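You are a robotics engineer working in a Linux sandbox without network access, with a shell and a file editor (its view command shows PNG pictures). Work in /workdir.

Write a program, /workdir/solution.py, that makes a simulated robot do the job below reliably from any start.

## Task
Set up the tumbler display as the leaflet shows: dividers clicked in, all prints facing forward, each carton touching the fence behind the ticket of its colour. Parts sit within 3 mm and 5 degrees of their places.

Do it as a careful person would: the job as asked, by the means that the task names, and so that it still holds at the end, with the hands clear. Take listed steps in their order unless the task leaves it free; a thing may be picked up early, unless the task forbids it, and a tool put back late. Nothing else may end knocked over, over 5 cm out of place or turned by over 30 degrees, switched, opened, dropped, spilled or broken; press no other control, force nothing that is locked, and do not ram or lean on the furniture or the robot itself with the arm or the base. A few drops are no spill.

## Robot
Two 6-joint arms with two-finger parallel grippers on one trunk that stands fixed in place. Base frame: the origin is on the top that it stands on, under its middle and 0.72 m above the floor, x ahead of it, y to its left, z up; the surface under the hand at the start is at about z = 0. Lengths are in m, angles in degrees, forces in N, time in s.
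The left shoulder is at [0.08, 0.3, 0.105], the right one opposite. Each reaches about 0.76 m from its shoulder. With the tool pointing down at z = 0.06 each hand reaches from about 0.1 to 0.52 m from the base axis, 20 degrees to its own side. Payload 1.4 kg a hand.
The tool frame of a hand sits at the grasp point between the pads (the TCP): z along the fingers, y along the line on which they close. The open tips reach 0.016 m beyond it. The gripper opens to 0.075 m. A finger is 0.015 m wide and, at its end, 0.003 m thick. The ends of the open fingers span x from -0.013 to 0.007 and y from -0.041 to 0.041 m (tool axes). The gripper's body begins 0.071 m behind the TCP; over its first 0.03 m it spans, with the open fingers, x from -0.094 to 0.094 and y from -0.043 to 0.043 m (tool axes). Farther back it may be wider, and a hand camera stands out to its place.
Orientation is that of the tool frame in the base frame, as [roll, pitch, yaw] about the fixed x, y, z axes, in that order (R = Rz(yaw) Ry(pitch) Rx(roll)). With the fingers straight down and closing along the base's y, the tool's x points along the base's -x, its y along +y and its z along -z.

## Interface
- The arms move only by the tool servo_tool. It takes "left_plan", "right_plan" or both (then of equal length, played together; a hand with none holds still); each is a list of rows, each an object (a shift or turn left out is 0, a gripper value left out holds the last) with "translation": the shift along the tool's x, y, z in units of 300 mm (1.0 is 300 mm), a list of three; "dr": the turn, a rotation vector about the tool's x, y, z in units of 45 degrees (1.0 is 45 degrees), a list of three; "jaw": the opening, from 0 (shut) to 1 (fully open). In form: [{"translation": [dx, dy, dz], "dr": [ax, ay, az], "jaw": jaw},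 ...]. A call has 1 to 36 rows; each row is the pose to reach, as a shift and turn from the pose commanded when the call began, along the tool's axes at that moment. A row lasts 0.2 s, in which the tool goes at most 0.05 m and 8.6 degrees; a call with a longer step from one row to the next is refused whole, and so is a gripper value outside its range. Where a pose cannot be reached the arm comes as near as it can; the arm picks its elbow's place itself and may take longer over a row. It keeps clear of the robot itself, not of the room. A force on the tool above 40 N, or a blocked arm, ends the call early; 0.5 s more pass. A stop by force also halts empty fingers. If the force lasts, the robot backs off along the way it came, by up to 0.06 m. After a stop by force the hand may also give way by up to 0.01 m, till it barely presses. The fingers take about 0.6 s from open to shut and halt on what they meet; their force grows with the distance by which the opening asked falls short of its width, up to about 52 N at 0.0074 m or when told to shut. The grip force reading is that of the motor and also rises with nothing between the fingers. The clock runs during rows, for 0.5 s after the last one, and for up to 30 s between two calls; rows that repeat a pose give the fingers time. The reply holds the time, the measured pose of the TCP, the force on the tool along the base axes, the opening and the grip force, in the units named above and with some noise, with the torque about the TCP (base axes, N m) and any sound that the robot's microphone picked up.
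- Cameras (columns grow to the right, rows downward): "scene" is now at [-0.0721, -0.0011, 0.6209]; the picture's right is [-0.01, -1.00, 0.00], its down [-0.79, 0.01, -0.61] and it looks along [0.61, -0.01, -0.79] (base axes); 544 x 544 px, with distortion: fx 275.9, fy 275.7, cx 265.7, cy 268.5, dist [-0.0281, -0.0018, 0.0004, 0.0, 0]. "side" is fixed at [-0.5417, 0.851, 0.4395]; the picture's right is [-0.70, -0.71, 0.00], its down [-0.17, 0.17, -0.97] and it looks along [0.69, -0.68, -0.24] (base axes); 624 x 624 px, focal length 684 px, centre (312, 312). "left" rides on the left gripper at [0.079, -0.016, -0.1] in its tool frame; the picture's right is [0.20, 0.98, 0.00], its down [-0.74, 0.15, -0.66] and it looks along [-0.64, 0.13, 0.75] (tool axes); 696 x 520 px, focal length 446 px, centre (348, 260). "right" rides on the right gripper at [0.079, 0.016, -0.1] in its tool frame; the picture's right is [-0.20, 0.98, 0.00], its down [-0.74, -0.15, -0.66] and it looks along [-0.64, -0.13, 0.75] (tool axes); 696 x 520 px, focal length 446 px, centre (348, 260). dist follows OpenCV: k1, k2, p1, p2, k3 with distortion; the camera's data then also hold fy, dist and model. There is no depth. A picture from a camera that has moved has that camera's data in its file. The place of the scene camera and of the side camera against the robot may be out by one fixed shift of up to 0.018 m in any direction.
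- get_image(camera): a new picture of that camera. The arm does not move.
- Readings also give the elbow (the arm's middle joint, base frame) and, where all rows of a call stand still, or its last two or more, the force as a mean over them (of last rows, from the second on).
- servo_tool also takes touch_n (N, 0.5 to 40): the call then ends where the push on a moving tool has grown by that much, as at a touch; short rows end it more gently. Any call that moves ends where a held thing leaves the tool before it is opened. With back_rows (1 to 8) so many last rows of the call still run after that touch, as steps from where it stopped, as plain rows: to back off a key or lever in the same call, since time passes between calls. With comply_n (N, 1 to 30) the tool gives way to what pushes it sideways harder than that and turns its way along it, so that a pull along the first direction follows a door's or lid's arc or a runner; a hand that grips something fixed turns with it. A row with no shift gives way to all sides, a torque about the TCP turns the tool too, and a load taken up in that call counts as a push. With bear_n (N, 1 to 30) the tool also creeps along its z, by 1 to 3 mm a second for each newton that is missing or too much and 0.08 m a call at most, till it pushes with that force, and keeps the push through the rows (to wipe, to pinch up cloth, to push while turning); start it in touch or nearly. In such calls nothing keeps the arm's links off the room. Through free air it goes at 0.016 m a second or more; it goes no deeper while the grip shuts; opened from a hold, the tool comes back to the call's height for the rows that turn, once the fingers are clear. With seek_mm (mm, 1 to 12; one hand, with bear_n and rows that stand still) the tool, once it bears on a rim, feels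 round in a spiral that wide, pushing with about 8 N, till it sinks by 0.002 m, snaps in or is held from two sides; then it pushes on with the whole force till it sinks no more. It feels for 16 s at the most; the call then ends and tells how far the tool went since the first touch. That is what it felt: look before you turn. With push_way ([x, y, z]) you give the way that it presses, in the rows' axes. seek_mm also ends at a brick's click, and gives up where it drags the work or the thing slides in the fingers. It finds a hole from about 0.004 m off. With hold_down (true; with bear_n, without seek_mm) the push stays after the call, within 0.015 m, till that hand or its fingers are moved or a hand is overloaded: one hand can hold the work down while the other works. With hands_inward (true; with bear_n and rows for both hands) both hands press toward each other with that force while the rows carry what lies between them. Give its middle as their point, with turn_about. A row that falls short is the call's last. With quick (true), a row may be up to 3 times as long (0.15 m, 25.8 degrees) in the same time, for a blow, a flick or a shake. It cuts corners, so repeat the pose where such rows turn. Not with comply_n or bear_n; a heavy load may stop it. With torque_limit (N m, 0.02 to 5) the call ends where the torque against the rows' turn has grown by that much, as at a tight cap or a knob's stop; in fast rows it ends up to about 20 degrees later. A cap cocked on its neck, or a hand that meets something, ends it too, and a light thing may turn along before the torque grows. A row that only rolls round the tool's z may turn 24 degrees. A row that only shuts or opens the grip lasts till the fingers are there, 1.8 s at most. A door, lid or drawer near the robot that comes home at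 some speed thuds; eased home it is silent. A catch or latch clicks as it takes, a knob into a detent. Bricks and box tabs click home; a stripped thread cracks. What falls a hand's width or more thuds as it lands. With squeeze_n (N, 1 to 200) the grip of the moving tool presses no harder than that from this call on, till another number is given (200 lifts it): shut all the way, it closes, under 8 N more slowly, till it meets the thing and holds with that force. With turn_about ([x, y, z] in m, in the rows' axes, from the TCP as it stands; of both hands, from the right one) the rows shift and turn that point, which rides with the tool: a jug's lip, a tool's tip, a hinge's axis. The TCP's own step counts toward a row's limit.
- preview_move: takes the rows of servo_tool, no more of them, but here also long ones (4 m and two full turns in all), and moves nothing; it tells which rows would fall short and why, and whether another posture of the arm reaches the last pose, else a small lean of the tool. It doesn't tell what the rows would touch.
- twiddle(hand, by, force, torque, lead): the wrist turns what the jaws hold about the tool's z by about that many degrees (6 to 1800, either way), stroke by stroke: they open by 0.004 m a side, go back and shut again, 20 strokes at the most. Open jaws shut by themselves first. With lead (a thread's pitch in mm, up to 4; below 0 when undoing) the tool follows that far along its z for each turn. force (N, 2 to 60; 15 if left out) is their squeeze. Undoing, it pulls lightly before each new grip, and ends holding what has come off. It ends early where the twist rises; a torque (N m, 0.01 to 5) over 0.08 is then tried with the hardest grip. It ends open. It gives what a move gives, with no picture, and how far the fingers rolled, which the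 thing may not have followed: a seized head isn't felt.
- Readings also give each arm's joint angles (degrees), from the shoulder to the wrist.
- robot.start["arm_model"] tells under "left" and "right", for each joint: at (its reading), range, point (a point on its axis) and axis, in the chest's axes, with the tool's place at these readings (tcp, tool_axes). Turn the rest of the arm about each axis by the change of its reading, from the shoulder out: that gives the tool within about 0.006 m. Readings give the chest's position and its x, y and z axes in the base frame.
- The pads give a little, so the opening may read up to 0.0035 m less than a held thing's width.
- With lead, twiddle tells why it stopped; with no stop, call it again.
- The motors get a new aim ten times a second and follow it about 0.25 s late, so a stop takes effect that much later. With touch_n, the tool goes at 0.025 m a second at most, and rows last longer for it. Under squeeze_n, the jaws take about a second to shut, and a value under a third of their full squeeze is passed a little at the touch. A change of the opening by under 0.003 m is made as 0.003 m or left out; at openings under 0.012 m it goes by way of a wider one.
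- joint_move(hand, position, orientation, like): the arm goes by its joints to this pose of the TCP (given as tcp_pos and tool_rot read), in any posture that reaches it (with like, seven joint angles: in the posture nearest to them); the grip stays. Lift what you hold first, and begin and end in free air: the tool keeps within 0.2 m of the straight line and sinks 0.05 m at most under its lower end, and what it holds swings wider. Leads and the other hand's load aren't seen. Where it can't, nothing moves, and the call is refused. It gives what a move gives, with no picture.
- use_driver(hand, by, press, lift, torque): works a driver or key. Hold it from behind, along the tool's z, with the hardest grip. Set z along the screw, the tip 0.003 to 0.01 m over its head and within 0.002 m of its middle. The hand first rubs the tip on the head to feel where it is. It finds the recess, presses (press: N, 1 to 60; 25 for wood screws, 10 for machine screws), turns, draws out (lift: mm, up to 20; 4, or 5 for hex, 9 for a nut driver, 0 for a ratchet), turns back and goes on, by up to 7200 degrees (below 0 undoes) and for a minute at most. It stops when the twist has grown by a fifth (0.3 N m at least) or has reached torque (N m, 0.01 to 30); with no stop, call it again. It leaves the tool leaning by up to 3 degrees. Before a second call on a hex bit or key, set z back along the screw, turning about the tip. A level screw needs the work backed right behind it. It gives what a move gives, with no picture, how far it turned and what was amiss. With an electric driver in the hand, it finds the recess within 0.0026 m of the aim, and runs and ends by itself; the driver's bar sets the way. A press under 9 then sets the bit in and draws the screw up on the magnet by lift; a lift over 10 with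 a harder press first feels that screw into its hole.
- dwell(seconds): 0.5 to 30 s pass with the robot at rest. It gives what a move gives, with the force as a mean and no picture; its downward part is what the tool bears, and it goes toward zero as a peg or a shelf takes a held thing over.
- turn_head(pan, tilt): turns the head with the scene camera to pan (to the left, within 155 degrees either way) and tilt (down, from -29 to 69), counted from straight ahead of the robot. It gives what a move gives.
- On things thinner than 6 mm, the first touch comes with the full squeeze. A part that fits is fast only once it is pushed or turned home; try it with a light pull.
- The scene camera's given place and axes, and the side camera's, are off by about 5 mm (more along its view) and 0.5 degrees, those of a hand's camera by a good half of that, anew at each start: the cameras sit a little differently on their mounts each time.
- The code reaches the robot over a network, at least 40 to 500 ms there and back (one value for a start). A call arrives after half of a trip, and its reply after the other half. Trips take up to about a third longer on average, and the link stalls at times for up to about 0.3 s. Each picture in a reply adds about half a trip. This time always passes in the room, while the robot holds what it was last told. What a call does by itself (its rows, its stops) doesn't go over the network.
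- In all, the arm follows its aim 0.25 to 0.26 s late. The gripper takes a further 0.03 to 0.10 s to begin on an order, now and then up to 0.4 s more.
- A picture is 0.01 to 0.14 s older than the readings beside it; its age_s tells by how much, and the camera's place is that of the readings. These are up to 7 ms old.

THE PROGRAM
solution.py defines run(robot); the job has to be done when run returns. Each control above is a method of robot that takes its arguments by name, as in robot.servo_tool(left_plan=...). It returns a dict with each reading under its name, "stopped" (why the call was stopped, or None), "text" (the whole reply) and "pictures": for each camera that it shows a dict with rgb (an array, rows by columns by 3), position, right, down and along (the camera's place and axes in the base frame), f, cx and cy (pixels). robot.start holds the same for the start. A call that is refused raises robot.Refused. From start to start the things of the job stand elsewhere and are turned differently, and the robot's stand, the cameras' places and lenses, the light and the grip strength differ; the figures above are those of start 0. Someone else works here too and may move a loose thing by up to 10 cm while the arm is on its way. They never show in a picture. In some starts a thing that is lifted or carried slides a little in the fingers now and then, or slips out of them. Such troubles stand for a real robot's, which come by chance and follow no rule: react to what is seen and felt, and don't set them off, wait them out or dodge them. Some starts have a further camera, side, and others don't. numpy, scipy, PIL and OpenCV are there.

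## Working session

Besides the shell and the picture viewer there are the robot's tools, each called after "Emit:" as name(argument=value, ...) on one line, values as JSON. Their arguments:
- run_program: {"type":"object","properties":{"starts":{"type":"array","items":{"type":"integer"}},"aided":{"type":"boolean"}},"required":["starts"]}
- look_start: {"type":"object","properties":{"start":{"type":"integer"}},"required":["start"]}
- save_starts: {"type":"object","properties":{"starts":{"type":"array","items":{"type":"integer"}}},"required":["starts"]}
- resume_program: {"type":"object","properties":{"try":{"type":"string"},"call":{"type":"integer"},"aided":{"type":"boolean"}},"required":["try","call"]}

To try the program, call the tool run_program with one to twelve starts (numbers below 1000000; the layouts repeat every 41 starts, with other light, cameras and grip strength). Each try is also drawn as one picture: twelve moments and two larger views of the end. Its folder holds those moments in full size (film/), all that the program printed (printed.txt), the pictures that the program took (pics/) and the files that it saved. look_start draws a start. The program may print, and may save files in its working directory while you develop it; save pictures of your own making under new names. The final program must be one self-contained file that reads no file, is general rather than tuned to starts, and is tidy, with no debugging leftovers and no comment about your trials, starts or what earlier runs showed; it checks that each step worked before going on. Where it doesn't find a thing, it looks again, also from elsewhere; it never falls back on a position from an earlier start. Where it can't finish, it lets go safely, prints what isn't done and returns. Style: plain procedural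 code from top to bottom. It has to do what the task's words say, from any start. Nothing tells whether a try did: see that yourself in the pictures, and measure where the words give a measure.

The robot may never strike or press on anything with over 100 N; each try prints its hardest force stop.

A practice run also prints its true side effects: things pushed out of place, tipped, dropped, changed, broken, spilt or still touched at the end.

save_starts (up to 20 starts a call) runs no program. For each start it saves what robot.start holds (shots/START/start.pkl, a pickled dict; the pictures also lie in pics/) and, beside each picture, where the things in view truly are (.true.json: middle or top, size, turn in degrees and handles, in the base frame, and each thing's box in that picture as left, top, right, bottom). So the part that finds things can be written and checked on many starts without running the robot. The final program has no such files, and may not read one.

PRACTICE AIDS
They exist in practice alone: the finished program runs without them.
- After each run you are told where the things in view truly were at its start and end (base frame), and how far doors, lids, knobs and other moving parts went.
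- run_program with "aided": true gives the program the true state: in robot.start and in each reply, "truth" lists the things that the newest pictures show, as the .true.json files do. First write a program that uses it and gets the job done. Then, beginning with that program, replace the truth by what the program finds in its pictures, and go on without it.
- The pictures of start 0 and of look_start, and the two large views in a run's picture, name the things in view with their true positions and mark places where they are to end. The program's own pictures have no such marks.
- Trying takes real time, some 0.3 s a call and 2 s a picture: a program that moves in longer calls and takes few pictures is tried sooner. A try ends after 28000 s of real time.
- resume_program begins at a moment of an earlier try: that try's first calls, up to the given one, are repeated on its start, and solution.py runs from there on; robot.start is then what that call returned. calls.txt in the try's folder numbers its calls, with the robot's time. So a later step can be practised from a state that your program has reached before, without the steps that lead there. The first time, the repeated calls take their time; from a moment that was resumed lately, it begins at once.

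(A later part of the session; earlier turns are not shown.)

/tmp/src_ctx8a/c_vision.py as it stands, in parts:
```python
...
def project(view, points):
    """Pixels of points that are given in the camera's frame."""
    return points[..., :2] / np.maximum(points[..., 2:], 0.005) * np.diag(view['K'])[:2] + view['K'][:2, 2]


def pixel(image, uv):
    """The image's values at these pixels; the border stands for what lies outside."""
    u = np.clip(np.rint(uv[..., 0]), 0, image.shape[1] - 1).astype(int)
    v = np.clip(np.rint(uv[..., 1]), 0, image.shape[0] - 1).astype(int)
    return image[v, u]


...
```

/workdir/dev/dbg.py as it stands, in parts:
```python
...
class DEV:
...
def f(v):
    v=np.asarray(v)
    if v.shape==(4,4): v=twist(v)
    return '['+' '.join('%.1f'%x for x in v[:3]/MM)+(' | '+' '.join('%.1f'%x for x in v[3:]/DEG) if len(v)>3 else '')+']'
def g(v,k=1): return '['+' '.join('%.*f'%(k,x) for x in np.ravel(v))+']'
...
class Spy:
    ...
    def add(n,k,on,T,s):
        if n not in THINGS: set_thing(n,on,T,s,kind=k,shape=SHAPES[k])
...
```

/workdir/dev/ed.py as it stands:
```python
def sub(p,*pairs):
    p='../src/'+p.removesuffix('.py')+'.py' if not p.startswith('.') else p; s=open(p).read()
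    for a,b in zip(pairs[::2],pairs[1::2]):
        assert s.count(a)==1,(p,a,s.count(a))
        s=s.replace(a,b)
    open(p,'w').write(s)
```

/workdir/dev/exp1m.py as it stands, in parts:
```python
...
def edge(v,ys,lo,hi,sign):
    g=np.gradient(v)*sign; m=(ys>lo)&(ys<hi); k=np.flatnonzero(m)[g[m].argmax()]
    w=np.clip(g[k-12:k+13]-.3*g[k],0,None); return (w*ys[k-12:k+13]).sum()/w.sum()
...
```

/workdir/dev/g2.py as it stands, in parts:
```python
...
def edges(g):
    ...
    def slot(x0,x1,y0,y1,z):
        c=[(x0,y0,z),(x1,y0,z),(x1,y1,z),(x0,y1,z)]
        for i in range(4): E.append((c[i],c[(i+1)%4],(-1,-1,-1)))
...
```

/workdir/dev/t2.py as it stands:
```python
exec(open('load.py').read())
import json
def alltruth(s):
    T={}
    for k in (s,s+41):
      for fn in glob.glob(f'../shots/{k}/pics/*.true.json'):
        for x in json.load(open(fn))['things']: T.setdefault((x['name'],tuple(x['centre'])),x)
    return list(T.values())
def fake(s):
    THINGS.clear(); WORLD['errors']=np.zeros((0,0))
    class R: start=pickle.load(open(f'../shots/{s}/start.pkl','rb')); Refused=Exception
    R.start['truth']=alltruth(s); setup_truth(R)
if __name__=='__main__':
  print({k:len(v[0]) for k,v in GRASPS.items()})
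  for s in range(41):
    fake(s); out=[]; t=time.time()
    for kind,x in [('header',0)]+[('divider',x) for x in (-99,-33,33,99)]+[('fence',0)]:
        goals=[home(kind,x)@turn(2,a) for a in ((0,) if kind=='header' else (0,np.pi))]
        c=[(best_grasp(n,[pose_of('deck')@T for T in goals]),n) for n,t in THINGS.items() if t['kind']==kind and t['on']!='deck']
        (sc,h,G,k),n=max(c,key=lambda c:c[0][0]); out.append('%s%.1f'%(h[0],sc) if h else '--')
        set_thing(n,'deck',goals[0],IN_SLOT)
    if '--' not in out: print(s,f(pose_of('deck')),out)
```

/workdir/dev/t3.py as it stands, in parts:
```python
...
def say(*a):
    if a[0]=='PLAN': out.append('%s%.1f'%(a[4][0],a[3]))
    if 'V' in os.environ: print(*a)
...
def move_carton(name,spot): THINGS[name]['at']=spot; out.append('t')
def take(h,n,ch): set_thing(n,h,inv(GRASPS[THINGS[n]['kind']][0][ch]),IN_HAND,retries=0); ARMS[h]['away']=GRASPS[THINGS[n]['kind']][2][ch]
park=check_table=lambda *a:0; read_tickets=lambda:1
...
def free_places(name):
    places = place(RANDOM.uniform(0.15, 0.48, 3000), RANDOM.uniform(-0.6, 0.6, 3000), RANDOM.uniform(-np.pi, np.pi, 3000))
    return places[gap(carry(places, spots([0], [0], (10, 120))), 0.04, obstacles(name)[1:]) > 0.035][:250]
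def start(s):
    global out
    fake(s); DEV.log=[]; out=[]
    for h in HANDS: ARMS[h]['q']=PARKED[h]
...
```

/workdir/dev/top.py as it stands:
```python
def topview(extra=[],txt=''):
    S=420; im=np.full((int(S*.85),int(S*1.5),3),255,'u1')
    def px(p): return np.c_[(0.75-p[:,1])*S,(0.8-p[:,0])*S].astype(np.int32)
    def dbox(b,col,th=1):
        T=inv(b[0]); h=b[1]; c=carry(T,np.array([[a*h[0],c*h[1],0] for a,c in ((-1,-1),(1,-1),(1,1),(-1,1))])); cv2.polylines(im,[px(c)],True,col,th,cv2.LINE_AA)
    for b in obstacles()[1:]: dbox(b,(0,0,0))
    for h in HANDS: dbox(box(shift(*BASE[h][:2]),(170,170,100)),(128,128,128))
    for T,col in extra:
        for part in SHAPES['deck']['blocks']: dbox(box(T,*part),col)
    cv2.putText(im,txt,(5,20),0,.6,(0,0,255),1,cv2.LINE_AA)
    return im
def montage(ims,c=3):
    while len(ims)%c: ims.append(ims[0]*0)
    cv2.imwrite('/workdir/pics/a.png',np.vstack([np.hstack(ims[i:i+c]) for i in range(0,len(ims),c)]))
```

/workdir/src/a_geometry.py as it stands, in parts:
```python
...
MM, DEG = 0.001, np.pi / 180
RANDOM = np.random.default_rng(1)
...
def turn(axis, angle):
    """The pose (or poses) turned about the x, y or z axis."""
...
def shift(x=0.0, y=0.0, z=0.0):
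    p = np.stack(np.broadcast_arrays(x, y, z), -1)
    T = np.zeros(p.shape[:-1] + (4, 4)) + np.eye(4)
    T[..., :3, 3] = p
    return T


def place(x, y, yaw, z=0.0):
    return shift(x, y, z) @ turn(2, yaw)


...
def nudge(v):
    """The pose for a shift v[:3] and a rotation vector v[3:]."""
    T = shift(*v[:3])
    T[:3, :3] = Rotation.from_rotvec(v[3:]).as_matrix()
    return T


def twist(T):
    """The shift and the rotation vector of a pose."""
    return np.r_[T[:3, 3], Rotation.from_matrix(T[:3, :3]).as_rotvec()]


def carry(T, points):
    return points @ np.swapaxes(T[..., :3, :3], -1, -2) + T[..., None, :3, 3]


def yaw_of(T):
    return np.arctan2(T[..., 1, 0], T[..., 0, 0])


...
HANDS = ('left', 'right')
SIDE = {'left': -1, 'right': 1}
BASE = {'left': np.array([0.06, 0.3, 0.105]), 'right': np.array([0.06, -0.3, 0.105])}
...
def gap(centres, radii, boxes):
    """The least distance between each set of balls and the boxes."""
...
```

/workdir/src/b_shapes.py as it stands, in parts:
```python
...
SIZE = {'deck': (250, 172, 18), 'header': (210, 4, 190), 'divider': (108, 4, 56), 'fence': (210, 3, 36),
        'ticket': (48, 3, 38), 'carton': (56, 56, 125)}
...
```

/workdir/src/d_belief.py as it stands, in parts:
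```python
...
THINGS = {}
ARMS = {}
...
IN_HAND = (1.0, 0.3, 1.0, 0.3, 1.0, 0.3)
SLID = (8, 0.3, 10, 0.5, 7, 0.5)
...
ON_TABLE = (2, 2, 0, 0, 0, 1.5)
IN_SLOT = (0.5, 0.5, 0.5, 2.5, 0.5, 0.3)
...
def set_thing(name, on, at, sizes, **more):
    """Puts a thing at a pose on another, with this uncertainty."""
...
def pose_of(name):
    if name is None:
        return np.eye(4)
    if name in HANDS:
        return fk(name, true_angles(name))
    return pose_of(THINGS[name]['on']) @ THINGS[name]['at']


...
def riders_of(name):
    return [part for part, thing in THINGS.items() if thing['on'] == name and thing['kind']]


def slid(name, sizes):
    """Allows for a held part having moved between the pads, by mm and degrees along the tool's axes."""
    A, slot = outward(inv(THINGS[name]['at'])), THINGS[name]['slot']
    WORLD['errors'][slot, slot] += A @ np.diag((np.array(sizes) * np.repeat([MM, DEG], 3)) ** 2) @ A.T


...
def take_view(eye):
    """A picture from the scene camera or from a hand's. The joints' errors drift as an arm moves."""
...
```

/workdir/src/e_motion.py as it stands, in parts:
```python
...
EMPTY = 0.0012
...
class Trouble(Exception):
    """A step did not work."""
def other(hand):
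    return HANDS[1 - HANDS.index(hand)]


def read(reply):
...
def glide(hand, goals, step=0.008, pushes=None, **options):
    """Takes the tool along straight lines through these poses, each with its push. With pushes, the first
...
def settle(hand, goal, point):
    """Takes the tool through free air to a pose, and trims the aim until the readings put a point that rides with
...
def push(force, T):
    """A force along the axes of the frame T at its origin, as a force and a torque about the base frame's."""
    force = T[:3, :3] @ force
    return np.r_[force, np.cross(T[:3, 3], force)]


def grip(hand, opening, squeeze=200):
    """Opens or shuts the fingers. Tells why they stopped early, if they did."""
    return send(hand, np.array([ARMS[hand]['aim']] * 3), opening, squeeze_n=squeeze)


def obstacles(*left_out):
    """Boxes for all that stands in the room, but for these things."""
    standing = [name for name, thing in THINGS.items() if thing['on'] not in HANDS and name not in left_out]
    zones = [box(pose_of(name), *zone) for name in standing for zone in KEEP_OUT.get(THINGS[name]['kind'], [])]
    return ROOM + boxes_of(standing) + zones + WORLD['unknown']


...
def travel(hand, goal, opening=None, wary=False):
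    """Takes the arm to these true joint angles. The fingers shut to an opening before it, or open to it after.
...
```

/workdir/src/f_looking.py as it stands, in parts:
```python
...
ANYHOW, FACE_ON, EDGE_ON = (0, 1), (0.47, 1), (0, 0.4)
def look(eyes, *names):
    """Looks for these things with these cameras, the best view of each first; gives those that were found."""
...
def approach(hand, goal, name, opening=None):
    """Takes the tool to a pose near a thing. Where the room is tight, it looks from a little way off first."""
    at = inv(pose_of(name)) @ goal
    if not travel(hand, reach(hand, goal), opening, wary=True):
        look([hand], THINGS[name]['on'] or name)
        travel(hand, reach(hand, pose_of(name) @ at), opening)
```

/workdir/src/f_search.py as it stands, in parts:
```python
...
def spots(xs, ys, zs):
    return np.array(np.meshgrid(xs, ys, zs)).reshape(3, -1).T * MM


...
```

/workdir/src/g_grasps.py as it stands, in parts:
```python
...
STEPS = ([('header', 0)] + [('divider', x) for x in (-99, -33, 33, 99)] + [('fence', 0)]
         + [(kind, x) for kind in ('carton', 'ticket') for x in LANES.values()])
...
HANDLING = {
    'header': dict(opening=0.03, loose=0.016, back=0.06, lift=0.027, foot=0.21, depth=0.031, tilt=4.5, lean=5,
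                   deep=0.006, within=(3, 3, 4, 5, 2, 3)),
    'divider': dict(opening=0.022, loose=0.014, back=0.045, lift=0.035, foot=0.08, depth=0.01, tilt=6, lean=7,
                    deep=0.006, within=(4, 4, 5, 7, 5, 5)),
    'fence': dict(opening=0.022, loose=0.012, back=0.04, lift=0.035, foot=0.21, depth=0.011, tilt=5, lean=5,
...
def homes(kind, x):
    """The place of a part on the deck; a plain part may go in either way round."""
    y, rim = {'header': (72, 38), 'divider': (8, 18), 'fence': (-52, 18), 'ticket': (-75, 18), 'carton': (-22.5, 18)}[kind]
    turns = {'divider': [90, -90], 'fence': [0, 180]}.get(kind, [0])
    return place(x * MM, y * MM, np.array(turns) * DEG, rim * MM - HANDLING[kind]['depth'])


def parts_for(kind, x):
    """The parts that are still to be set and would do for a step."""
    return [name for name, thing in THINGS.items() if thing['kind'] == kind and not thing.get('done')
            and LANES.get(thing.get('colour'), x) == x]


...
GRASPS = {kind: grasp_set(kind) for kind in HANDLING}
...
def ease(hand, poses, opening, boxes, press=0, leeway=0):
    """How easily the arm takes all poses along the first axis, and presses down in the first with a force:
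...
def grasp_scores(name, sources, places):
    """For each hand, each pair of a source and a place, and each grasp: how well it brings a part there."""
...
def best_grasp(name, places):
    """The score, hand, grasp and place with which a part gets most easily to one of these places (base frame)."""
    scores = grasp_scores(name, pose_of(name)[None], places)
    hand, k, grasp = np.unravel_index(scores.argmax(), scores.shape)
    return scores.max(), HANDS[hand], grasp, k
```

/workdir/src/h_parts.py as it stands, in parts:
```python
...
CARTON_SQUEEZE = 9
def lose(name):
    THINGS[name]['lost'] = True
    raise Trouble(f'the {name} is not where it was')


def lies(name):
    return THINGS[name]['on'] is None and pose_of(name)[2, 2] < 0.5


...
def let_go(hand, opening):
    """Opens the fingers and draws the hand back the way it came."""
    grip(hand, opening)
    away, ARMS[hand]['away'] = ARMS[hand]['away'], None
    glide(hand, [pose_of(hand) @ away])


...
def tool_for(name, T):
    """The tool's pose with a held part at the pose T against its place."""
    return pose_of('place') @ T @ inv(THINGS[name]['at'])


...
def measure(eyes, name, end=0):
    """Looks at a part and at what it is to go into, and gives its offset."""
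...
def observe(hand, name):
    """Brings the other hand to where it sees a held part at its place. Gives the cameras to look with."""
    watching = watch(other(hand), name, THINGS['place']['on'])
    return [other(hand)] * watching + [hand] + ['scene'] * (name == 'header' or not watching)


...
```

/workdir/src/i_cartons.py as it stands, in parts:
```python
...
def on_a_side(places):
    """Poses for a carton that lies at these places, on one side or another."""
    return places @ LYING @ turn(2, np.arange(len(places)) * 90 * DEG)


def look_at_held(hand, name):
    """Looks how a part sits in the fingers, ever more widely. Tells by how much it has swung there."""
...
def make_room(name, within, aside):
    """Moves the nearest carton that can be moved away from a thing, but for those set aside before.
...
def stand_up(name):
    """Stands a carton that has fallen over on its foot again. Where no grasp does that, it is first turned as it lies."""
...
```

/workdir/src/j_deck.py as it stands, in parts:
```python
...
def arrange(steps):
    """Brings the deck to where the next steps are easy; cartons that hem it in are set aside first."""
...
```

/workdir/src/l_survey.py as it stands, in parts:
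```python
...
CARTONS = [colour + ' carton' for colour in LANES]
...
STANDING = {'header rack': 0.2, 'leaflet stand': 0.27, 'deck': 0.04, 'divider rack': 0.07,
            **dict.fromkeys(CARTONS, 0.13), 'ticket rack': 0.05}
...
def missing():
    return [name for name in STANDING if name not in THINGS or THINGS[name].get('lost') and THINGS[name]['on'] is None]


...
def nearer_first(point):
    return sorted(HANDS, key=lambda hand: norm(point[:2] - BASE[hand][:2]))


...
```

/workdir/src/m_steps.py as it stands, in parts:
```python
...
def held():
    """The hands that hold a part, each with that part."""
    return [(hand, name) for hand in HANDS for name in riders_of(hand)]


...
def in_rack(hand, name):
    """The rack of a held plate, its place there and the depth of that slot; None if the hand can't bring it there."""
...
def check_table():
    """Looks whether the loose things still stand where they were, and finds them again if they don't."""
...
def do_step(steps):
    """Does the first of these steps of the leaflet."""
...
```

View /workdir/pics/a.png

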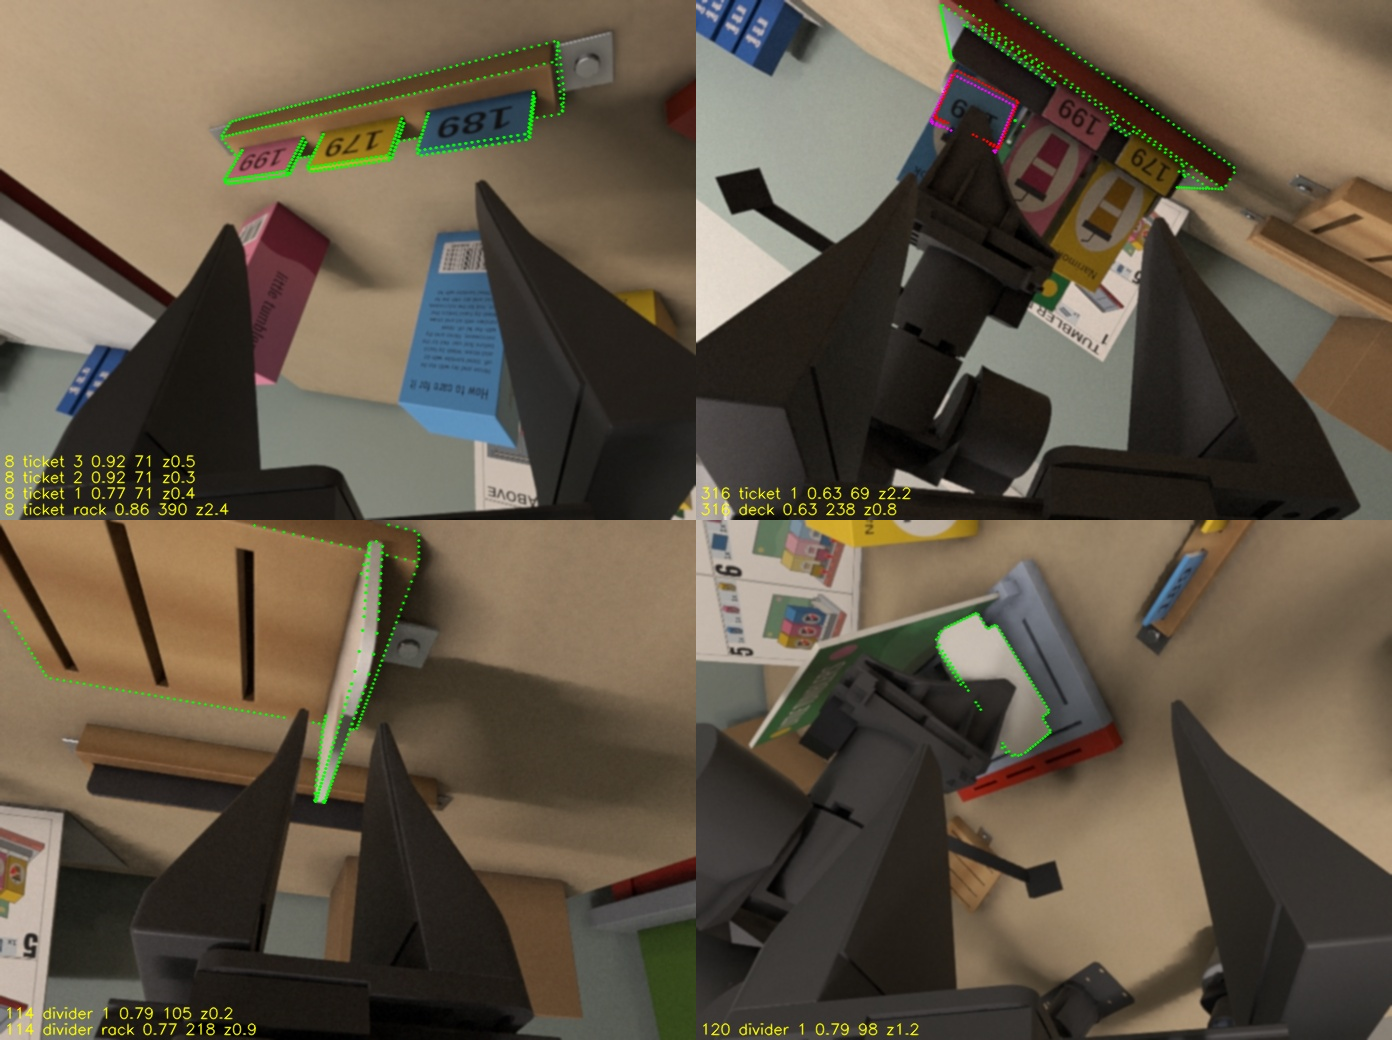

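```bash
cd /workdir/dev; cat t3.py load.py ed.py build.py all3.sh; grep -n 'LYING' ../src/*
```

```text
exec(open('t2.py').read().split("if __name__")[0]); exec(open('top.py').read())
def say(*a):
    if a[0]=='PLAN': out.append('%s%.1f'%(a[4][0],a[3]))
    if 'V' in os.environ: print(*a)
DEV.say=say
def drag_deck(way):
    h,handle,ch,n=deck_grasp(way)
    if not n: return []
    out.append('[%s%s %d/%d %s]'%(h[0],handle[0],n,len(way),g(twist(way[n-1])[[0,1,5]]/(MM,MM,DEG),0)[1:-1])); THINGS['deck']['at']=way[n-1]; return way[n:]
def move_carton(name,spot): THINGS[name]['at']=spot; out.append('t')
def take(h,n,ch): set_thing(n,h,inv(GRASPS[THINGS[n]['kind']][0][ch]),IN_HAND,retries=0); ARMS[h]['away']=GRASPS[THINGS[n]['kind']][2][ch]
park=check_table=lambda *a:0; read_tickets=lambda:1
def set_in(h,n,base,goal,depth): set_thing('place',base,goal,[0]*6); set_thing(n,base,goal,IN_SLOT)
def free_places(name):
    places = place(RANDOM.uniform(0.15, 0.48, 3000), RANDOM.uniform(-0.6, 0.6, 3000), RANDOM.uniform(-np.pi, np.pi, 3000))
    return places[gap(carry(places, spots([0], [0], (10, 120))), 0.04, obstacles(name)[1:]) > 0.035][:250]
def start(s):
    global out
    fake(s); DEV.log=[]; out=[]
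    for h in HANDS: ARMS[h]['q']=PARKED[h]
if __name__=='__main__':
  for s in map(int,sys.argv[1:]) if sys.argv[1:] else range(41):
    start(s); t=time.time()
    try:
      for i in range(len(STEPS)):
        do_step(STEPS[i:])
        if i in (8,11):
            tools=pose_of('deck')@homes('fence',0)[0]@NUDGES['fence'][0]
            out.append('F%.1f'%max(ease(h,np.stack([tools,shift(z=.03)@tools]),0,obstacles('fence')).max() for h in HANDS))
    except Trouble as e: out.append('TROUBLE '+str(e))
    print(s,' '.join(out),'%.0fs'%(time.time()-t),flush=True)
OFFLINE=1
import glob,pickle,time,sys
exec(''.join(open(n).read() for n in sorted(glob.glob('/workdir/src/[a-y]_*.py')))+open('/workdir/dev/dbg.py').read())
np.set_printoptions(precision=2,suppress=True,linewidth=190)
from plot import *
import os; os.makedirs('/workdir/pics/v',exist_ok=True); DEV.out='/workdir/pics/v'
def sub(p,*pairs):
    p='../src/'+p.removesuffix('.py')+'.py' if not p.startswith('.') else p; s=open(p).read()
    for a,b in zip(pairs[::2],pairs[1::2]):
        assert s.count(a)==1,(p,a,s.count(a))
        s=s.replace(a,b)
    open(p,'w').write(s)
import glob,sys,re
src=''.join(open(n).read()+'\n' for n in sorted(glob.glob('/workdir/src/[a-z]_*.py')))
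args=sys.argv[1:]
if args==['final']:
    src=''.join(l for l in src.splitlines(True) if not l.rstrip().endswith('#D'))
    src=re.sub(r'\n+(# -----)',r'\n\n\n\1',src); src=re.sub(r'\n{2,}(def |class )',r'\n\n\n\1',src).rstrip()+'\n'
else:
    src+='\nrun2=run\n'+open('/workdir/dev/dbg.py').read()+''.join(open(a).read() for a in args)
open('/workdir/solution.py','w').write(src)
compile(src,'solution.py','exec')
(timeout 570 python3 t3.py $(seq 0 2 40) > /tmp/a.txt 2>&1 & timeout 570 python3 t3.py $(seq 1 2 40) > /tmp/b.txt 2>&1; wait); sort -n /tmp/a.txt /tmp/b.txt | sed 's/0\././g; s/ [lr]\.[6-9]//g; s/ [lr]1.0//g'
../src/b_shapes.py:83:LYING = shift(0, 0.0625, 0.028) @ turn(0, 90 * DEG)
../src/i_cartons.py:28:    return places @ LYING @ turn(2, np.arange(len(places)) * 90 * DEG)
../src/l_survey.py:52:    rests = [np.eye(4)] + [LYING] * (known and name in CARTONS)
```

```bash
cd /workdir/dev; cat > ../src/k_fallen.py <<'E'

# ---------------------------------------------------------------- plates that have fallen flat
# Such a plate is pinched by its edges and laid on a carton, so that it juts out and can be taken by its faces.

# The arm's angles with which it shows the underside of a pinched plate to the other hand.
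SHOWING = {hand: np.array([25 * SIDE[hand], -15, 110, 5, -50 * SIDE[hand], 0]) * DEG for hand in HANDS}


def pinch_set(kind):
    """Poses of the tool on a lying plate's edges, with the fingertips level with its back; how much each is disliked."""
    x, spin, tilt = np.reshape(np.meshgrid((-0.15, 0, 0.15), np.arange(0, 360, 90 if kind == 'ticket' else 180) * DEG,
                                           np.arange(-30, 31, 10) * DEG), (3, -1))
    poses = turn(2, spin) @ shift(x * SIZE[kind][0] * MM, 0, 0.005 * np.abs(np.sin(tilt))) @ turn(1, np.pi + tilt)
    return inv(LYING[kind]) @ poses @ shift(z=-0.016), np.abs(x) + tilt ** 2


PINCHES = {kind: pinch_set(kind) for kind in TELLING}


def pinched(name):
    return name not in CARTONS and abs(THINGS[name]['at'][1, 1]) < 0.5


def ease_to_pinch(hand, name, tools):
    """How easily a hand comes down on a lying plate with the tool at each of these poses."""
    poses = np.stack([shift(z=0.003) @ tools, shift(z=0.04) @ tools])
    return ease(hand, poses, HANDLING[THINGS[name]['kind']]['wide'], obstacles(name))


def has_room(name, poses):
    """At which of these poses a plate would lie clear of all but what is under it."""
    return gap(carry(shift(z=0.02) @ poses, THINGS[name]['shape']['points'][::7]), 0, obstacles(name)) > 0.015


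def upended(name):
    """A thing's pose on its base, were its top where its foot is thought to be."""
    return THINGS[name]['at'] @ shift(z=SIZE[THINGS[name]['kind']][2] * MM) @ turn(1, np.pi)


def examine(name):
    """Looks closely at how a plate lies; a slight tilt counts as none. Tells whether it is clear where its top is."""
    kind, vote, looks = THINGS[name]['kind'], 0, 0
    for hand in nearer_first(pose_of(name)[:3, 3]) * 3:
        if (looks < 2 or abs(vote) < 0.3 and looks < 4) and inspect(name, [hand], FACE_ON):
            vote, looks = vote + read_top(take_view(hand), name), looks + 1
            DEV.say('  top', name, vote, f(pose_of(name) @ inv(LYING[kind])))  #D
            if vote < -0.15:
                set_thing(name, None, upended(name), (3, 3, 3, 3, 3, 2))
                vote = -vote
    if looks < 2:
        lose(name)
    lying = LYING[kind] @ turn(2, np.pi * (pose_of(name)[2, 1] > 0))
    under = pose_of(name) @ inv(lying)
    level = place(*under[:2, 3], yaw_of(under), under[2, 3])
    tilt = twist(inv(level) @ under)
    set_thing(name, None, level @ nudge(tilt * (np.abs(tilt) > 3.5 * DEG)) @ lying, (3, 3, 3, 0.5, 0.5, 1.5), seat=None)
    return vote > 0.3


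def pinch(hand, name, grasp):
    """Pinches a lying plate by its edges, with the fingertips on what it lies on, and lifts it."""
    kind = THINGS[name]['kind']
    park(other(hand))
    approach(hand, shift(z=0.04) @ pose_of(name) @ grasp, name, HANDLING[kind]['wide'])
    ARMS[hand]['away'] = inv(pose_of(hand)) @ shift(z=0.04) @ pose_of(hand)
    for z in (0.02, 0.006):
        if not look([hand], name):
            lose(name)
        goal = pose_of(name) @ grasp
        settle(hand, shift(z=z) @ goal, goal[:3, 3] + (0, 0, z))
    glide(hand, [shift(z=0.006) @ goal, goal], 0.003, [np.zeros(6), push((0, 0, -2), shift(*goal[:3, 3]))])
    grip(hand, 0, GENTLE)
    DEV.say('  pinched', ARMS[hand]['width'], f(inv(goal) @ pose_of(hand)), ARMS[hand]['force'])  #D
    if abs(ARMS[hand]['width'] + 0.001 - np.abs(grasp[:3, 1]) @ SIZE[kind] * MM) > 0.003:
        grip(hand, HANDLING[kind]['wide'])
        lose(name)
    set_thing(name, hand, inv(grasp), [0] * 6, retries=0)
    glide(hand, [shift(z=0.04) @ goal])
    look_at_held(hand, name)


def show(hand, name):
    """Holds up a ticket that lay on its face, so that the other hand sees which way round its price is."""
    travel(hand, SHOWING[hand])
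    for _ in range(4):
        if inspect(name, [other(hand)], FACE_ON, False):
            vote = read_top(take_view(other(hand)), name)
            DEV.say('  top', name, vote)  #D
            if abs(vote) > 0.2:
                at = upended(name) if vote < 0 else THINGS[name]['at']
                set_thing(name, hand, at @ turn(2, np.pi * (at[2, 1] > 0)), [0] * 6)
                return park(other(hand))
    raise Trouble(f'the price on the {name} is not to be seen')


def best_perch(hand, name, goals, pinches, liking):
    """How well a hand can lay a plate on a carton so that it can be taken on to one of the goals (base frame).
    Also gives which of the pinches does that, the carton, and the plate's pose on it."""
    kind, count = THINGS[name]['kind'], 1200
    cartons = RANDOM.choice([carton for carton in CARTONS if not lies(carton)], count)
    x, y = np.clip(RANDOM.uniform(-0.04, 0.04, (2, count)), -0.021, 0.021) * (0.6 if kind == 'fence' else 1)
    ats = (place(x, y, RANDOM.uniform(-np.pi, np.pi, count), 0.125) @ LYING[kind] @ turn(2, np.pi * (pinches[0, 1, 2] < 0)))
    poses = np.array([pose_of(carton) for carton in cartons]) @ ats
    eases = np.array([ease_to_pinch(hand, name, poses @ grasp) for grasp in pinches]) * has_room(name, poses)
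    scores = np.where(eases > 0, np.sqrt(np.abs(eases)) + np.c_[liking], -np.inf)
    some = np.flatnonzero(scores.max(0) > -1)[:40000 // len(GRASPS[kind][0])]
    if not len(some):
        return -np.inf, 0, None, None
    onward = np.max([grasp_scores(name, poses[some], goal[None]).max((0, 2)) for goal in goals], 0)
    scores = np.minimum(scores[:, some], onward) + 0.3 * onward
    chosen, k = np.unravel_index(scores.argmax(), scores.shape)
    DEV.say('  perch', hand, len(some), (onward > -1).sum(), g([scores.max(), onward[k]], 2), cartons[some[k]], f(ats[some[k]] @ inv(LYING[kind])))  #D
    return scores.max(), chosen, str(cartons[some[k]]), ats[some[k]]


def choose_pinch(name, goals):
    """The hand and the pinch that bring a lying plate to a perch. If need be, a carton is brought nearer first."""
    pinches, dislike = PINCHES[THINGS[name]['kind']]
    pinches = turn(2, np.pi * (pose_of(name)[2, 1] > 0)) @ pinches
    for _ in range(4):
        plans = []
        for hand in HANDS:
            eases = ease_to_pinch(hand, name, pose_of(name) @ pinches)
            liking = np.sqrt(np.clip(eases, 0, 0.6)) - 0.8 - dislike
            some = [k for k in np.argsort(-liking) if eases[k] > 0][:16]
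            if some:
                score, chosen, _, _ = best_perch(hand, name, goals, pinches[some], liking[some])
                plans.append((score, liking.max(), hand, pinches[some[chosen]]))
        score, _, hand, grasp = max(plans, key=lambda plan: plan[:2], default=(-np.inf, 0, None, None))
        if score > -1:
            return hand, grasp
        if not (bring_carton(hand) if hand else make_room(name, 0.2, [])):
            break
    raise Trouble(f'no hand can pick up the {name}')


def bring_carton(hand):
    """Moves a carton to where a hand can lay a plate on it. Tells whether one can be moved."""
    plans = []
    for name in CARTONS:
        if THINGS[name]['on'] is None:
            places = free_places(name)
            far = norm(places[:, :2, 3] - BASE[hand][:2], axis=1)
            scores = grasp_scores(name, pose_of(name)[None], places).max((0, 2)) - 6 * np.abs(far - RANDOM.uniform(0.35, 0.5))
            plans += zip(scores, [name] * len(places), places)
    score, name, spot = max(plans, key=lambda plan: plan[0], default=(-np.inf, None, None))
    if score > -1:
        move_carton(name, spot)
    return score > -1


def perch(hand, name, goals):
    """Lays a pinched plate on a carton."""
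    score, _, carton, at = best_perch(hand, name, goals, inv(THINGS[name]['at'])[None], [0])
    if score < -1:
        raise Trouble(f'there is nothing to lay the {name} on')
    set_thing('place', carton, at, [0] * 6)
    approach(hand, shift(z=0.04) @ tool_for(name, np.eye(4)), 'place')
    look_at_held(hand, name)
    eyes = observe(hand, name)
    for z in (0.012, 0.0015):
        measure(eyes, name)
        settle(hand, shift(z=z) @ tool_for(name, np.eye(4)), pose_of('place')[:3, 3] + (0, 0, z))
    set_thing(name, None, pose_of('place'), (2, 2, 1.5, 0.7, 0.7, 2))
    ARMS[hand]['away'] = inv(pose_of(hand)) @ shift(z=0.04) @ pose_of(hand)
    let_go(hand, HANDLING[THINGS[name]['kind']]['wide'])
    if not look(eyes, name):
        lose(name)


def pick_up(name, goals):
    """Gets a plate that lies flat into a hand that can bring it to one of the goals (base frame)."""
    known = examine(name)
    if not known or best_grasp(name, goals)[0] < -1:
        hand, grasp = choose_pinch(name, goals)
        DEV.say('PINCH', name, hand, f(pose_of(name) @ grasp))  #D
        pinch(hand, name, grasp)
        if not known and THINGS[name]['kind'] == 'ticket':
            show(hand, name)
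        perch(hand, name, goals)
    score, hand, chosen, _ = best_grasp(name, goals)
    DEV.say('PLAN', name, 'perched', score, hand, f(GRASPS[THINGS[name]['kind']][0][chosen]))  #D
    if score < -1:
        raise Trouble(f'no hand can take the {name} where it lies')
    park(other(hand))
    take(hand, name, chosen)
E
python3 - <<'E'
from ed import sub
sub('b_shapes',"""# A carton that has fallen over, against the point of the table under its middle.
LYING = shift(0, 0.0625, 0.028) @ turn(0, 90 * DEG)
""","""# A thing that has fallen on its back, against the point under its middle.
LYING = {kind: shift(0, -height / 2 * MM, thick / 2 * MM) @ turn(0, -90 * DEG) for kind, (_, thick, height) in SIZE.items()}
""")
sub('f_search',"""'table': (15, 55, 0.17, 0.5), 'white': (0, 359.9, 0, 0.2)}
""","""'table': (15, 55, 0.17, 0.5), 'bare': (15, 55, 0.17, 0.85),
          'white': (0, 359.9, 0, 0.2)}
""",
"""def marks_of(name, rest):
""","""# Points that tell a plate's top from its foot, for they don't show its paint: the notches beside a divider's tab,
# the fence's round corners, a ticket's price.
TELLING = {'divider': spots((-49, -45, 45, 49), (-2, 2), (3, 6)), 'fence': spots((-104.3, 104.3), (-1.5, 1.5), [35.3]),
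           'ticket': spots(range(-16, 17, 2), [0], range(22, 32, 2))}


def kind_of(name):
    return 'carton' if 'carton' in name else THINGS[name]['kind'] if name in THINGS else name


def marks_of(name, rest):
""",
"""    tickets = np.add.outer(""","""    if kind_of(name) in TELLING:
        length, thick, height = SIZE[kind_of(name)]
        xs, zs = np.linspace(-0.4, 0.4, 5) * length, np.array([0.2, 0.5, 0.8]) * height
        around = np.vstack([spots(xs, [0], (-8, height + 8)), spots((-length / 2 - 8, length / 2 + 8), [0], zs)])
        paint = THINGS[name].get('colour', 'slate' if name == 'fence' else 'white')
        return [([paint], carry(rest, spots(xs, [-thick / 2 - 0.2], zs))), (['bare'], carry(rest, around))]
    tickets = np.add.outer(""",
"[:, 2] > 0.003))[:60]","[:, 2] > 0.002))[:60]",
"marks_of(name, rest), 'carton' if 'carton' in name else name","marks_of(name, rest), kind_of(name)",
"""def face_front(name):""",'''def read_top(view, name):
    """How clearly a view shows that a plate's frame has its top at the right edge."""
    (length, _, height), telling = SIZE[kind_of(name)], TELLING[kind_of(name)]
    face = spots(np.linspace(-0.4, 0.4, 9) * length, [0], np.linspace(0.2, 0.8, 5) * height)
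    uv = [project(view, carry(inv(pose_of(view['camera'])) @ pose_of(name), points))
          for points in (telling, telling * (1, 1, -1) + (0, 0, height * MM), face)]
    there, mirrored, plain = (np.log(pixel(view['rgb'], at) + 8) for at in uv)
    odd = norm(there - np.median(plain, 0), axis=1) - norm(mirrored - np.median(plain, 0), axis=1)
    return (odd * (pixel(view['free'], uv[0]) > 1) * (pixel(view['free'], uv[1]) > 1)).mean()


def face_front(name):''')
sub('g_grasps',"""# For each kind of thing, in m and degrees: the opening to come with and to let go with, how far the hand stands
# back, how far it lifts, the length of the foot, its depth in the deck, the tilt and lean to go in with and how
# deep, and by how many mm and degrees it may seem off its place in the end.""",
"""# For each kind of thing, in m and degrees: the opening to come with and to let go with, how far the hand stands
# back, how far it lifts, the length of the foot, its depth in the deck, the tilt and lean to go in with and how
# deep, by how many mm and degrees it may seem off its place in the end, and the opening to pinch its edges.""",
"within=(4, 4, 5, 7, 5, 5))","within=(4, 4, 5, 7, 5, 5), wide=0.072)",
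"within=(3, 3, 4, 9, 2, 3))","within=(3, 3, 4, 9, 2, 3), wide=0.052)",
"within=(3, 3, 4, 9, 5, 5))","within=(3, 3, 4, 9, 5, 5), wide=0.062)")
sub('h_parts',"CARTON_SQUEEZE = 9","GENTLE = 9","grip(hand, 0, CARTON_SQUEEZE if","grip(hand, 0, GENTLE if",
"""    set_thing(name, hand, inv(held), [0] * 6, retries=0)
""","""    seat = (THINGS[name]['on'], THINGS[name]['at']) if THINGS[name]['on'] and kind != 'carton' else None
    set_thing(name, hand, inv(held), [0] * 6, retries=0, seat=seat)
""")
sub('e_motion',"""            if ARMS[hand]['width'] < max(EMPTY, SIZE[THINGS[name]['kind']][1] * MM - 0.008):""",
"""            across = SIZE[THINGS[name]['kind']][np.abs(THINGS[name]['at'][1, :3]).argmax()] * MM
            if ARMS[hand]['width'] < max(EMPTY, across - 0.008):""")
sub('i_cartons','''def on_a_side(places):
    """Poses for a carton that lies at these places, on one side or another."""
    return places @ LYING @ turn(2, np.arange(len(places)) * 90 * DEG)''','''def on_a_side(name, places):
    """Poses for a part that lies at these places, on one side or another."""
    return places @ LYING[kind_of(name)] @ turn(2, np.arange(len(places)) * (90 if name in CARTONS else 180) * DEG)''',
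"""        scores = np.minimum(grasp_scores(name, pose_of(name)[None], on_a_side(places)).max((0, 2)),
                            grasp_scores(name, on_a_side(places), places[::-1]).max((0, 2)))""",
"""        lying = on_a_side(name, places)
        scores = np.minimum(grasp_scores(name, pose_of(name)[None], lying).max((0, 2)),
                            grasp_scores(name, lying, places[::-1]).max((0, 2)))""",
"move_carton(name, on_a_side(places)[scores.argmax()])","move_carton(name, lying[scores.argmax()])",
"set_thing(name, None, pose_of(name) @ shift(z=0.125) @ turn(1, np.pi), ON_TABLE, votes=np.zeros(4))","set_thing(name, None, upended(name), ON_TABLE, votes=np.zeros(4))")
sub('l_survey',"""    return [name for name in STANDING if name not in THINGS or THINGS[name].get('lost') and THINGS[name]['on'] is None]""",
"""    names = [*STANDING, *(name for name, thing in THINGS.items() if thing['kind'] in TELLING)]
    return [name for name in names if name not in THINGS or THINGS[name].get('lost') and THINGS[name]['on'] is None]""",
'''    A carton that was lost may have fallen over."""
    known, kind = name in THINGS, 'carton' if name in CARTONS else name
''','''    A carton that was lost may have fallen over; a plate lies on the table, on a rack or where it was laid."""
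    known, kind = name in THINGS, kind_of(name)
''',
"""    rests = [np.eye(4)] + [LYING] * (known and name in CARTONS)
""","""    rests, sizes = [np.eye(4)] + [LYING['carton']] * (known and name in CARTONS), (50, 50, 0.1, 0.02, 0.02, 10)
    if kind in TELLING:
        rests = shift(z=[0, 0.021] + [pose_of(name)[2, 3]] * int(pose_of(name)[2, 3] > 0.1)) @ LYING[kind]
        sizes = (50, 50, 10, 7, 7, 10)
""",
"set_thing(name, None, T, (50, 50, 0.1, 0.02, 0.02, 10), kind","set_thing(name, None, T, sizes, kind",
"max(STANDING[name] for name in missing())","max(STANDING.get(name, 0.04) for name in missing())",
'''def inspect(name, hands, facing=ANYHOW):
    """Takes a close look at a thing with the first of these hands that can. Tells whether it was seen."""
    for hand in hands:
        if not riders_of(hand):
            park(other(hand))
            base = THINGS[name]['on']
''','''def inspect(name, hands, facing=ANYHOW):
    """Takes a close look at a thing with the first of these hands that can. Tells whether it was seen."""
    for hand in hands:
        if not riders_of(hand):
            base = THINGS[name]['on']
            if base in HANDS:
                base = None
            else:
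                park(other(hand))
''')
sub('k_fallen',"FACE_ON, False)","FACE_ON)")
sub('m_steps','''    kind, grasp = THINGS[name]['kind'], (inv(THINGS[name]['at'])[None], 0, ARMS[hand]['away'][None])
''','''    kind, grasp = THINGS[name]['kind'], (inv(THINGS[name]['at'])[None], 0, ARMS[hand]['away'][None])
    if pinched(name):
        return ease_to_pinch(hand, name, places @ grasp[0]) * has_room(name, places)
''',
"np.concatenate([places, on_a_side(places)])","np.concatenate([places, on_a_side(name, places)])",
"awkward and (name in CARTONS or in_rack(hand, name)):","pinched(name) or awkward and (name in CARTONS or in_rack(hand, name)):",
"""    if not held():
        for name in filter(lies, CARTONS):
            stand_up(name)
        if kind""","""    for name in filter(lies, CARTONS + parts_for(kind, x)):
        if not held():
            stand_up(name) if name in CARTONS else pick_up(name, pose_of('deck') @ goals)
    if not held():
        if kind""",
"""def recover():""",'''def back_in_seat(name):
    """Looks whether a plate that slipped has dropped back into its slot."""
    thing = THINGS[name]
    fell, looks = thing['at'], []
    for hand in nearer_first(pose_of(name)[:3, 3]) * 2:
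        if sum(looks) < 2 and looks.count(False) < 2:
            set_thing(name, *thing['seat'], IN_SLOT)
            looks.append(inspect(name, [hand, other(hand)], FACE_ON))
    thing['lost'] = sum(looks) < 2
    if thing['lost']:
        set_thing(name, None, fell, ON_TABLE)


def recover():''',
"""        slid(name, SLID)
    check_table()
""","""        slid(name, SLID)
    for name, thing in list(THINGS.items()):
        if thing.get('lost') and thing['on'] is None and thing.get('seat'):
            back_in_seat(name)
    check_table()
""",
"""                THINGS[name]['lost'] = False


def persist""","""                THINGS[name]['lost'] = False
        if THINGS[name]['lost'] and THINGS[name]['on'] is None:
            lose(name)


def persist""")
E
cat > t10.py <<'E'
exec(open('t3.py').read().split("if __name__")[0])
import copy
def examine(name): return True
def pinch(hand,name,grasp): set_thing(name,hand,inv(grasp),IN_HAND)
def perch(hand,name,goals):
    score,_,carton,at=best_perch(hand,name,goals,inv(THINGS[name]['at'])[None],[0])
    if score<-1: raise Trouble('no perch')
    set_thing(name,None,pose_of(carton)@at,ON_TABLE); out.append('%s:%s'%(hand[0],carton[0]))
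R=np.random.default_rng(0)
for s in map(int,sys.argv[1:]):
    start(s); t=time.time(); res=[]
    for i in range(len(STEPS)):
        kind,x=STEPS[i]
        if i in (2,5,10):
            arrange(STEPS[i:]); keep=copy.deepcopy(THINGS); name=parts_for(kind,x)[0]; out=[]
            for _ in range(200):
                T=shift(*pose_of(name)[:2,3]+R.normal(size=2)*.06)@turn(2,R.uniform(-3.1,3.1))@LYING[kind]
                if has_room(name,T[None])[0]: break
            set_thing(name,None,T,ON_TABLE); t0=time.time()
            try: pick_up(name,pose_of('deck')@homes(kind,x))
            except Trouble as e: out.append('TROUBLE '+str(e))
            res.append('%s[%s %.0fs]'%(kind[0],' '.join(out),time.time()-t0))
            for n,v in keep.items(): THINGS[n]=v
        if i==10: break
        do_step(STEPS[i:])
    print(s,*res,flush=True)
E
(timeout 500 python3 t10.py 0 2 4 6 8 > /tmp/a.txt 2>&1 & timeout 500 python3 t10.py 1 3 5 7 9 > /tmp/b.txt 2>&1; wait); cat /tmp/a.txt /tmp/b.txt
```

```text
Traceback (most recent call last):
  File "/workdir/dev/t10.py", line 1, in <module>
    exec(open('t3.py').read().split("if __name__")[0])
    ~~~~^^^^^^^^^^^^^^^^^^^^^^^^^^^^^^^^^^^^^^^^^^^^^^
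  File "<string>", line 1
    exec(open('t2.py').read().split("
                                    ^
SyntaxError: unterminated string literal (detected at line 1)
Traceback (most recent call last):
  File "/workdir/dev/t10.py", line 1, in <module>
    exec(open('t3.py').read().split("if __name__")[0])
    ~~~~^^^^^^^^^^^^^^^^^^^^^^^^^^^^^^^^^^^^^^^^^^^^^^
  File "<string>", line 1
    exec(open('t2.py').read().split("
                                    ^
SyntaxError: unterminated string literal (detected at line 1)
```

```bash
cd /workdir/dev; sed -i '1s/.*/exec(open("t3.py").read().split("\\nif __name__")[0])/' t10.py; (timeout 500 python3 t10.py 0 2 4 6 8 > /tmp/a.txt 2>&1 & timeout 500 python3 t10.py 1 3 5 7 9 > /tmp/b.txt 2>&1; wait); cat /tmp/a.txt /tmp/b.txt
```

```text
0 d[t l:y l0.4 8s] f[TROUBLE no hand can pick up the fence 0s] t[r:b l0.4 4s]
2 d[r:y r0.5 9s] f[l:b r1.0 13s] t[TROUBLE no hand can pick up the ticket 3 3s]
4 d[TROUBLE no perch 5s] f[TROUBLE no hand can pick up the fence 0s] t[TROUBLE no hand can pick up the ticket 3 3s]
6 d[TROUBLE no hand can pick up the divider 2 0s] f[TROUBLE no hand can pick up the fence 0s] t[r:b l0.3 6s]
8 d[TROUBLE no hand can pick up the divider 2 0s] f[TROUBLE no hand can pick up the fence 0s] t[r:b l0.4 6s]
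1 d[r:b l0.8 11s] f[t l:y l0.3 10s] t[r:y l0.4 8s]
3 d[TROUBLE no hand can pick up the divider 1 0s] f[t t t t TROUBLE no hand can pick up the fence 36s] t[TROUBLE no hand can pick up the ticket 3 3s]
5 d[t l:b l0.4 9s] f[t l:p l0.6 9s] t[l:b r0.4 14s]
7 d[t l:p l-0.0 4s] f[TROUBLE no hand can pick up the fence 0s] t[r:b l0.4 4s]
9 d[t l:p l0.1 4s] f[t t l:y l0.9 9s] t[r:b r0.3 2s]
```

```bash
cd /workdir/dev; cat > t11.py <<'E'
exec(open("t3.py").read().split("\nif __name__")[0])
R=np.random.default_rng(0)
for s in (0,3,6):
  start(s)
  for i in range(6):
    if i in (2,5):
      kind,x=STEPS[i]; name=parts_for(kind,x)[0]; at=THINGS[name]['at'],THINGS[name]['on']; P=pose_of(name)
      print(s,name,f(P),'deck',f(pose_of('deck')))
      for k in range(5):
        for n in range(2000):
            T=shift(*P[:2,3]+R.normal(size=2)*.08)@turn(2,R.uniform(-3.1,3.1))@LYING[kind]
            if has_room(name,T[None])[0]: break
        tools=T@PINCHES[kind][0]; poses=np.stack([shift(z=0.003) @ tools, shift(z=0.04) @ tools])
        print('  ',n,f(T@inv(LYING[kind])),[(round(ease(h,poses,.05,None).max(),2),round(ease_to_pinch(h,name,tools).max(),2)) for h in HANDS])
      set_thing(name,at[1],at[0],IN_SLOT)
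    do_step(STEPS[i:])
E
python3 t11.py | sed 's/np.float64//g'
```

```text
0 divider 2 [310.0 250.0 6.0 | 0.0 0.0 0.0] deck [359.0 11.0 0.0 | -0.0 -0.0 -138.0]
   4 [124.0 232.5 0.0 | 0.0 -0.0 81.6] [((0.99), (-0.27)), ((1.0), (-0.46))]
   18 [133.7 254.2 0.0 | -0.0 -0.0 151.7] [((1.0), (-0.31)), ((-0.46), (-0.46))]
   23 [120.8 348.3 0.0 | -0.0 -0.0 -125.9] [((0.98), (-0.01)), ((-0.46), (-0.46))]
   6 [118.1 291.0 0.0 | -0.0 -0.0 97.9] [((0.62), (-0.42)), ((0.75), (-0.46))]
   16 [320.9 434.8 0.0 | 0.0 -0.0 -9.8] [((1.0), (1.0)), ((-0.46), (-0.46))]
0 fence [438.0 300.0 5.0 | 0.0 0.0 -90.0] deck [359.0 11.0 0.0 | -0.0 -0.0 -138.0]
   30 [136.2 320.9 0.0 | 0.0 0.0 89.9] [((0.85), (0.73)), ((-0.46), (-0.46))]
   15 [315.7 462.1 0.0 | 0.0 0.0 114.3] [((1.0), (1.0)), ((-0.46), (-0.46))]
   24 [414.1 468.7 0.0 | 0.0 0.0 7.1] [((1.0), (1.0)), ((-0.46), (-0.46))]
   65 [562.6 445.1 0.0 | 0.0 -0.0 91.1] [((0.6), (-0.46)), ((-0.46), (-0.46))]
   225 [372.5 486.3 0.0 | 0.0 -0.0 -148.0] [((1.0), (1.0)), ((-0.46), (-0.46))]
3 divider 1 [210.0 60.0 6.0 | 0.0 0.0 0.0] deck [271.0 -136.0 0.0 | 0.0 0.0 166.0]
   18 [45.8 143.6 0.0 | 0.0 0.0 -136.9] [((1.0), (0.26)), ((1.0), (-0.0))]
   1 [39.9 195.2 0.0 | -0.0 -0.0 -20.8] [((0.92), (0.25)), ((0.99), (-0.18))]
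   14 [81.3 134.6 0.0 | 0.0 -0.0 -167.1] [((1.0), (1.0)), ((1.0), (0.23))]
   15 [17.8 132.3 0.0 | 0.0 -0.0 -10.4] [((1.0), (1.0)), ((1.0), (0.49))]
   54 [164.6 268.0 0.0 | -0.0 -0.0 -98.5] [((0.93), (0.35)), ((1.0), (-0.46))]
3 fence [338.0 150.0 5.0 | 0.0 0.0 -90.0] deck [271.0 -136.0 0.0 | 0.0 0.0 166.0]
   10 [307.9 328.4 0.0 | -0.0 0.0 -174.5] [((1.0), (1.0)), ((-0.46), (-0.46))]
   35 [167.4 275.3 0.0 | -0.0 -0.0 -154.9] [((1.0), (0.89)), ((0.16), (-0.02))]
   17 [137.4 286.8 0.0 | 0.0 -0.0 65.6] [((0.84), (0.73)), ((1.0), (-0.46))]
   29 [448.3 227.0 0.0 | -0.0 -0.0 88.9] [((1.0), (0.46)), ((-0.46), (-0.46))]
   46 [164.9 309.3 0.0 | -0.0 -0.0 -111.3] [((1.0), (1.0)), ((0.2), (-0.46))]
6 divider 2 [160.0 150.0 6.0 | 0.0 0.0 0.0] deck [300.0 -102.0 0.0 | -0.0 -0.0 -99.0]
   17 [39.0 276.2 0.0 | 0.0 -0.0 -19.9] [((0.6), (-0.06)), ((-0.46), (-0.46))]
   6 [119.2 38.2 0.0 | 0.0 -0.0 -34.6] [((1.0), (1.0)), ((1.0), (1.0))]
   19 [35.0 113.1 0.0 | -0.0 0.0 175.7] [((1.0), (1.0)), ((1.0), (1.0))]
   8 [121.5 11.2 0.0 | -0.0 -0.0 120.6] [((1.0), (1.0)), ((1.0), (1.0))]
   6 [31.7 199.4 0.0 | 0.0 0.0 93.6] [((1.0), (-0.26)), ((1.0), (-0.46))]
6 fence [288.0 200.0 5.0 | 0.0 0.0 -90.0] deck [280.0 -202.0 0.0 | 0.0 0.0 141.0]
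   38 [275.8 32.5 0.0 | 0.0 -0.0 176.5] [((1.0), (1.0)), ((1.0), (1.0))]
   7 [416.1 147.7 0.0 | -0.0 0.0 -91.8] [((1.0), (-0.02)), ((1.0), (-0.05))]
   118 [393.0 385.5 0.0 | -0.0 0.0 -76.3] [((1.0), (0.58)), ((-0.46), (-0.46))]
   105 [297.9 -26.4 0.0 | -0.0 0.0 -23.7] [((1.0), (1.0)), ((1.0), (1.0))]
   13 [122.1 374.1 0.0 | -0.0 0.0 -137.4] [((1.0), (0.04)), ((-0.46), (-0.46))]
```

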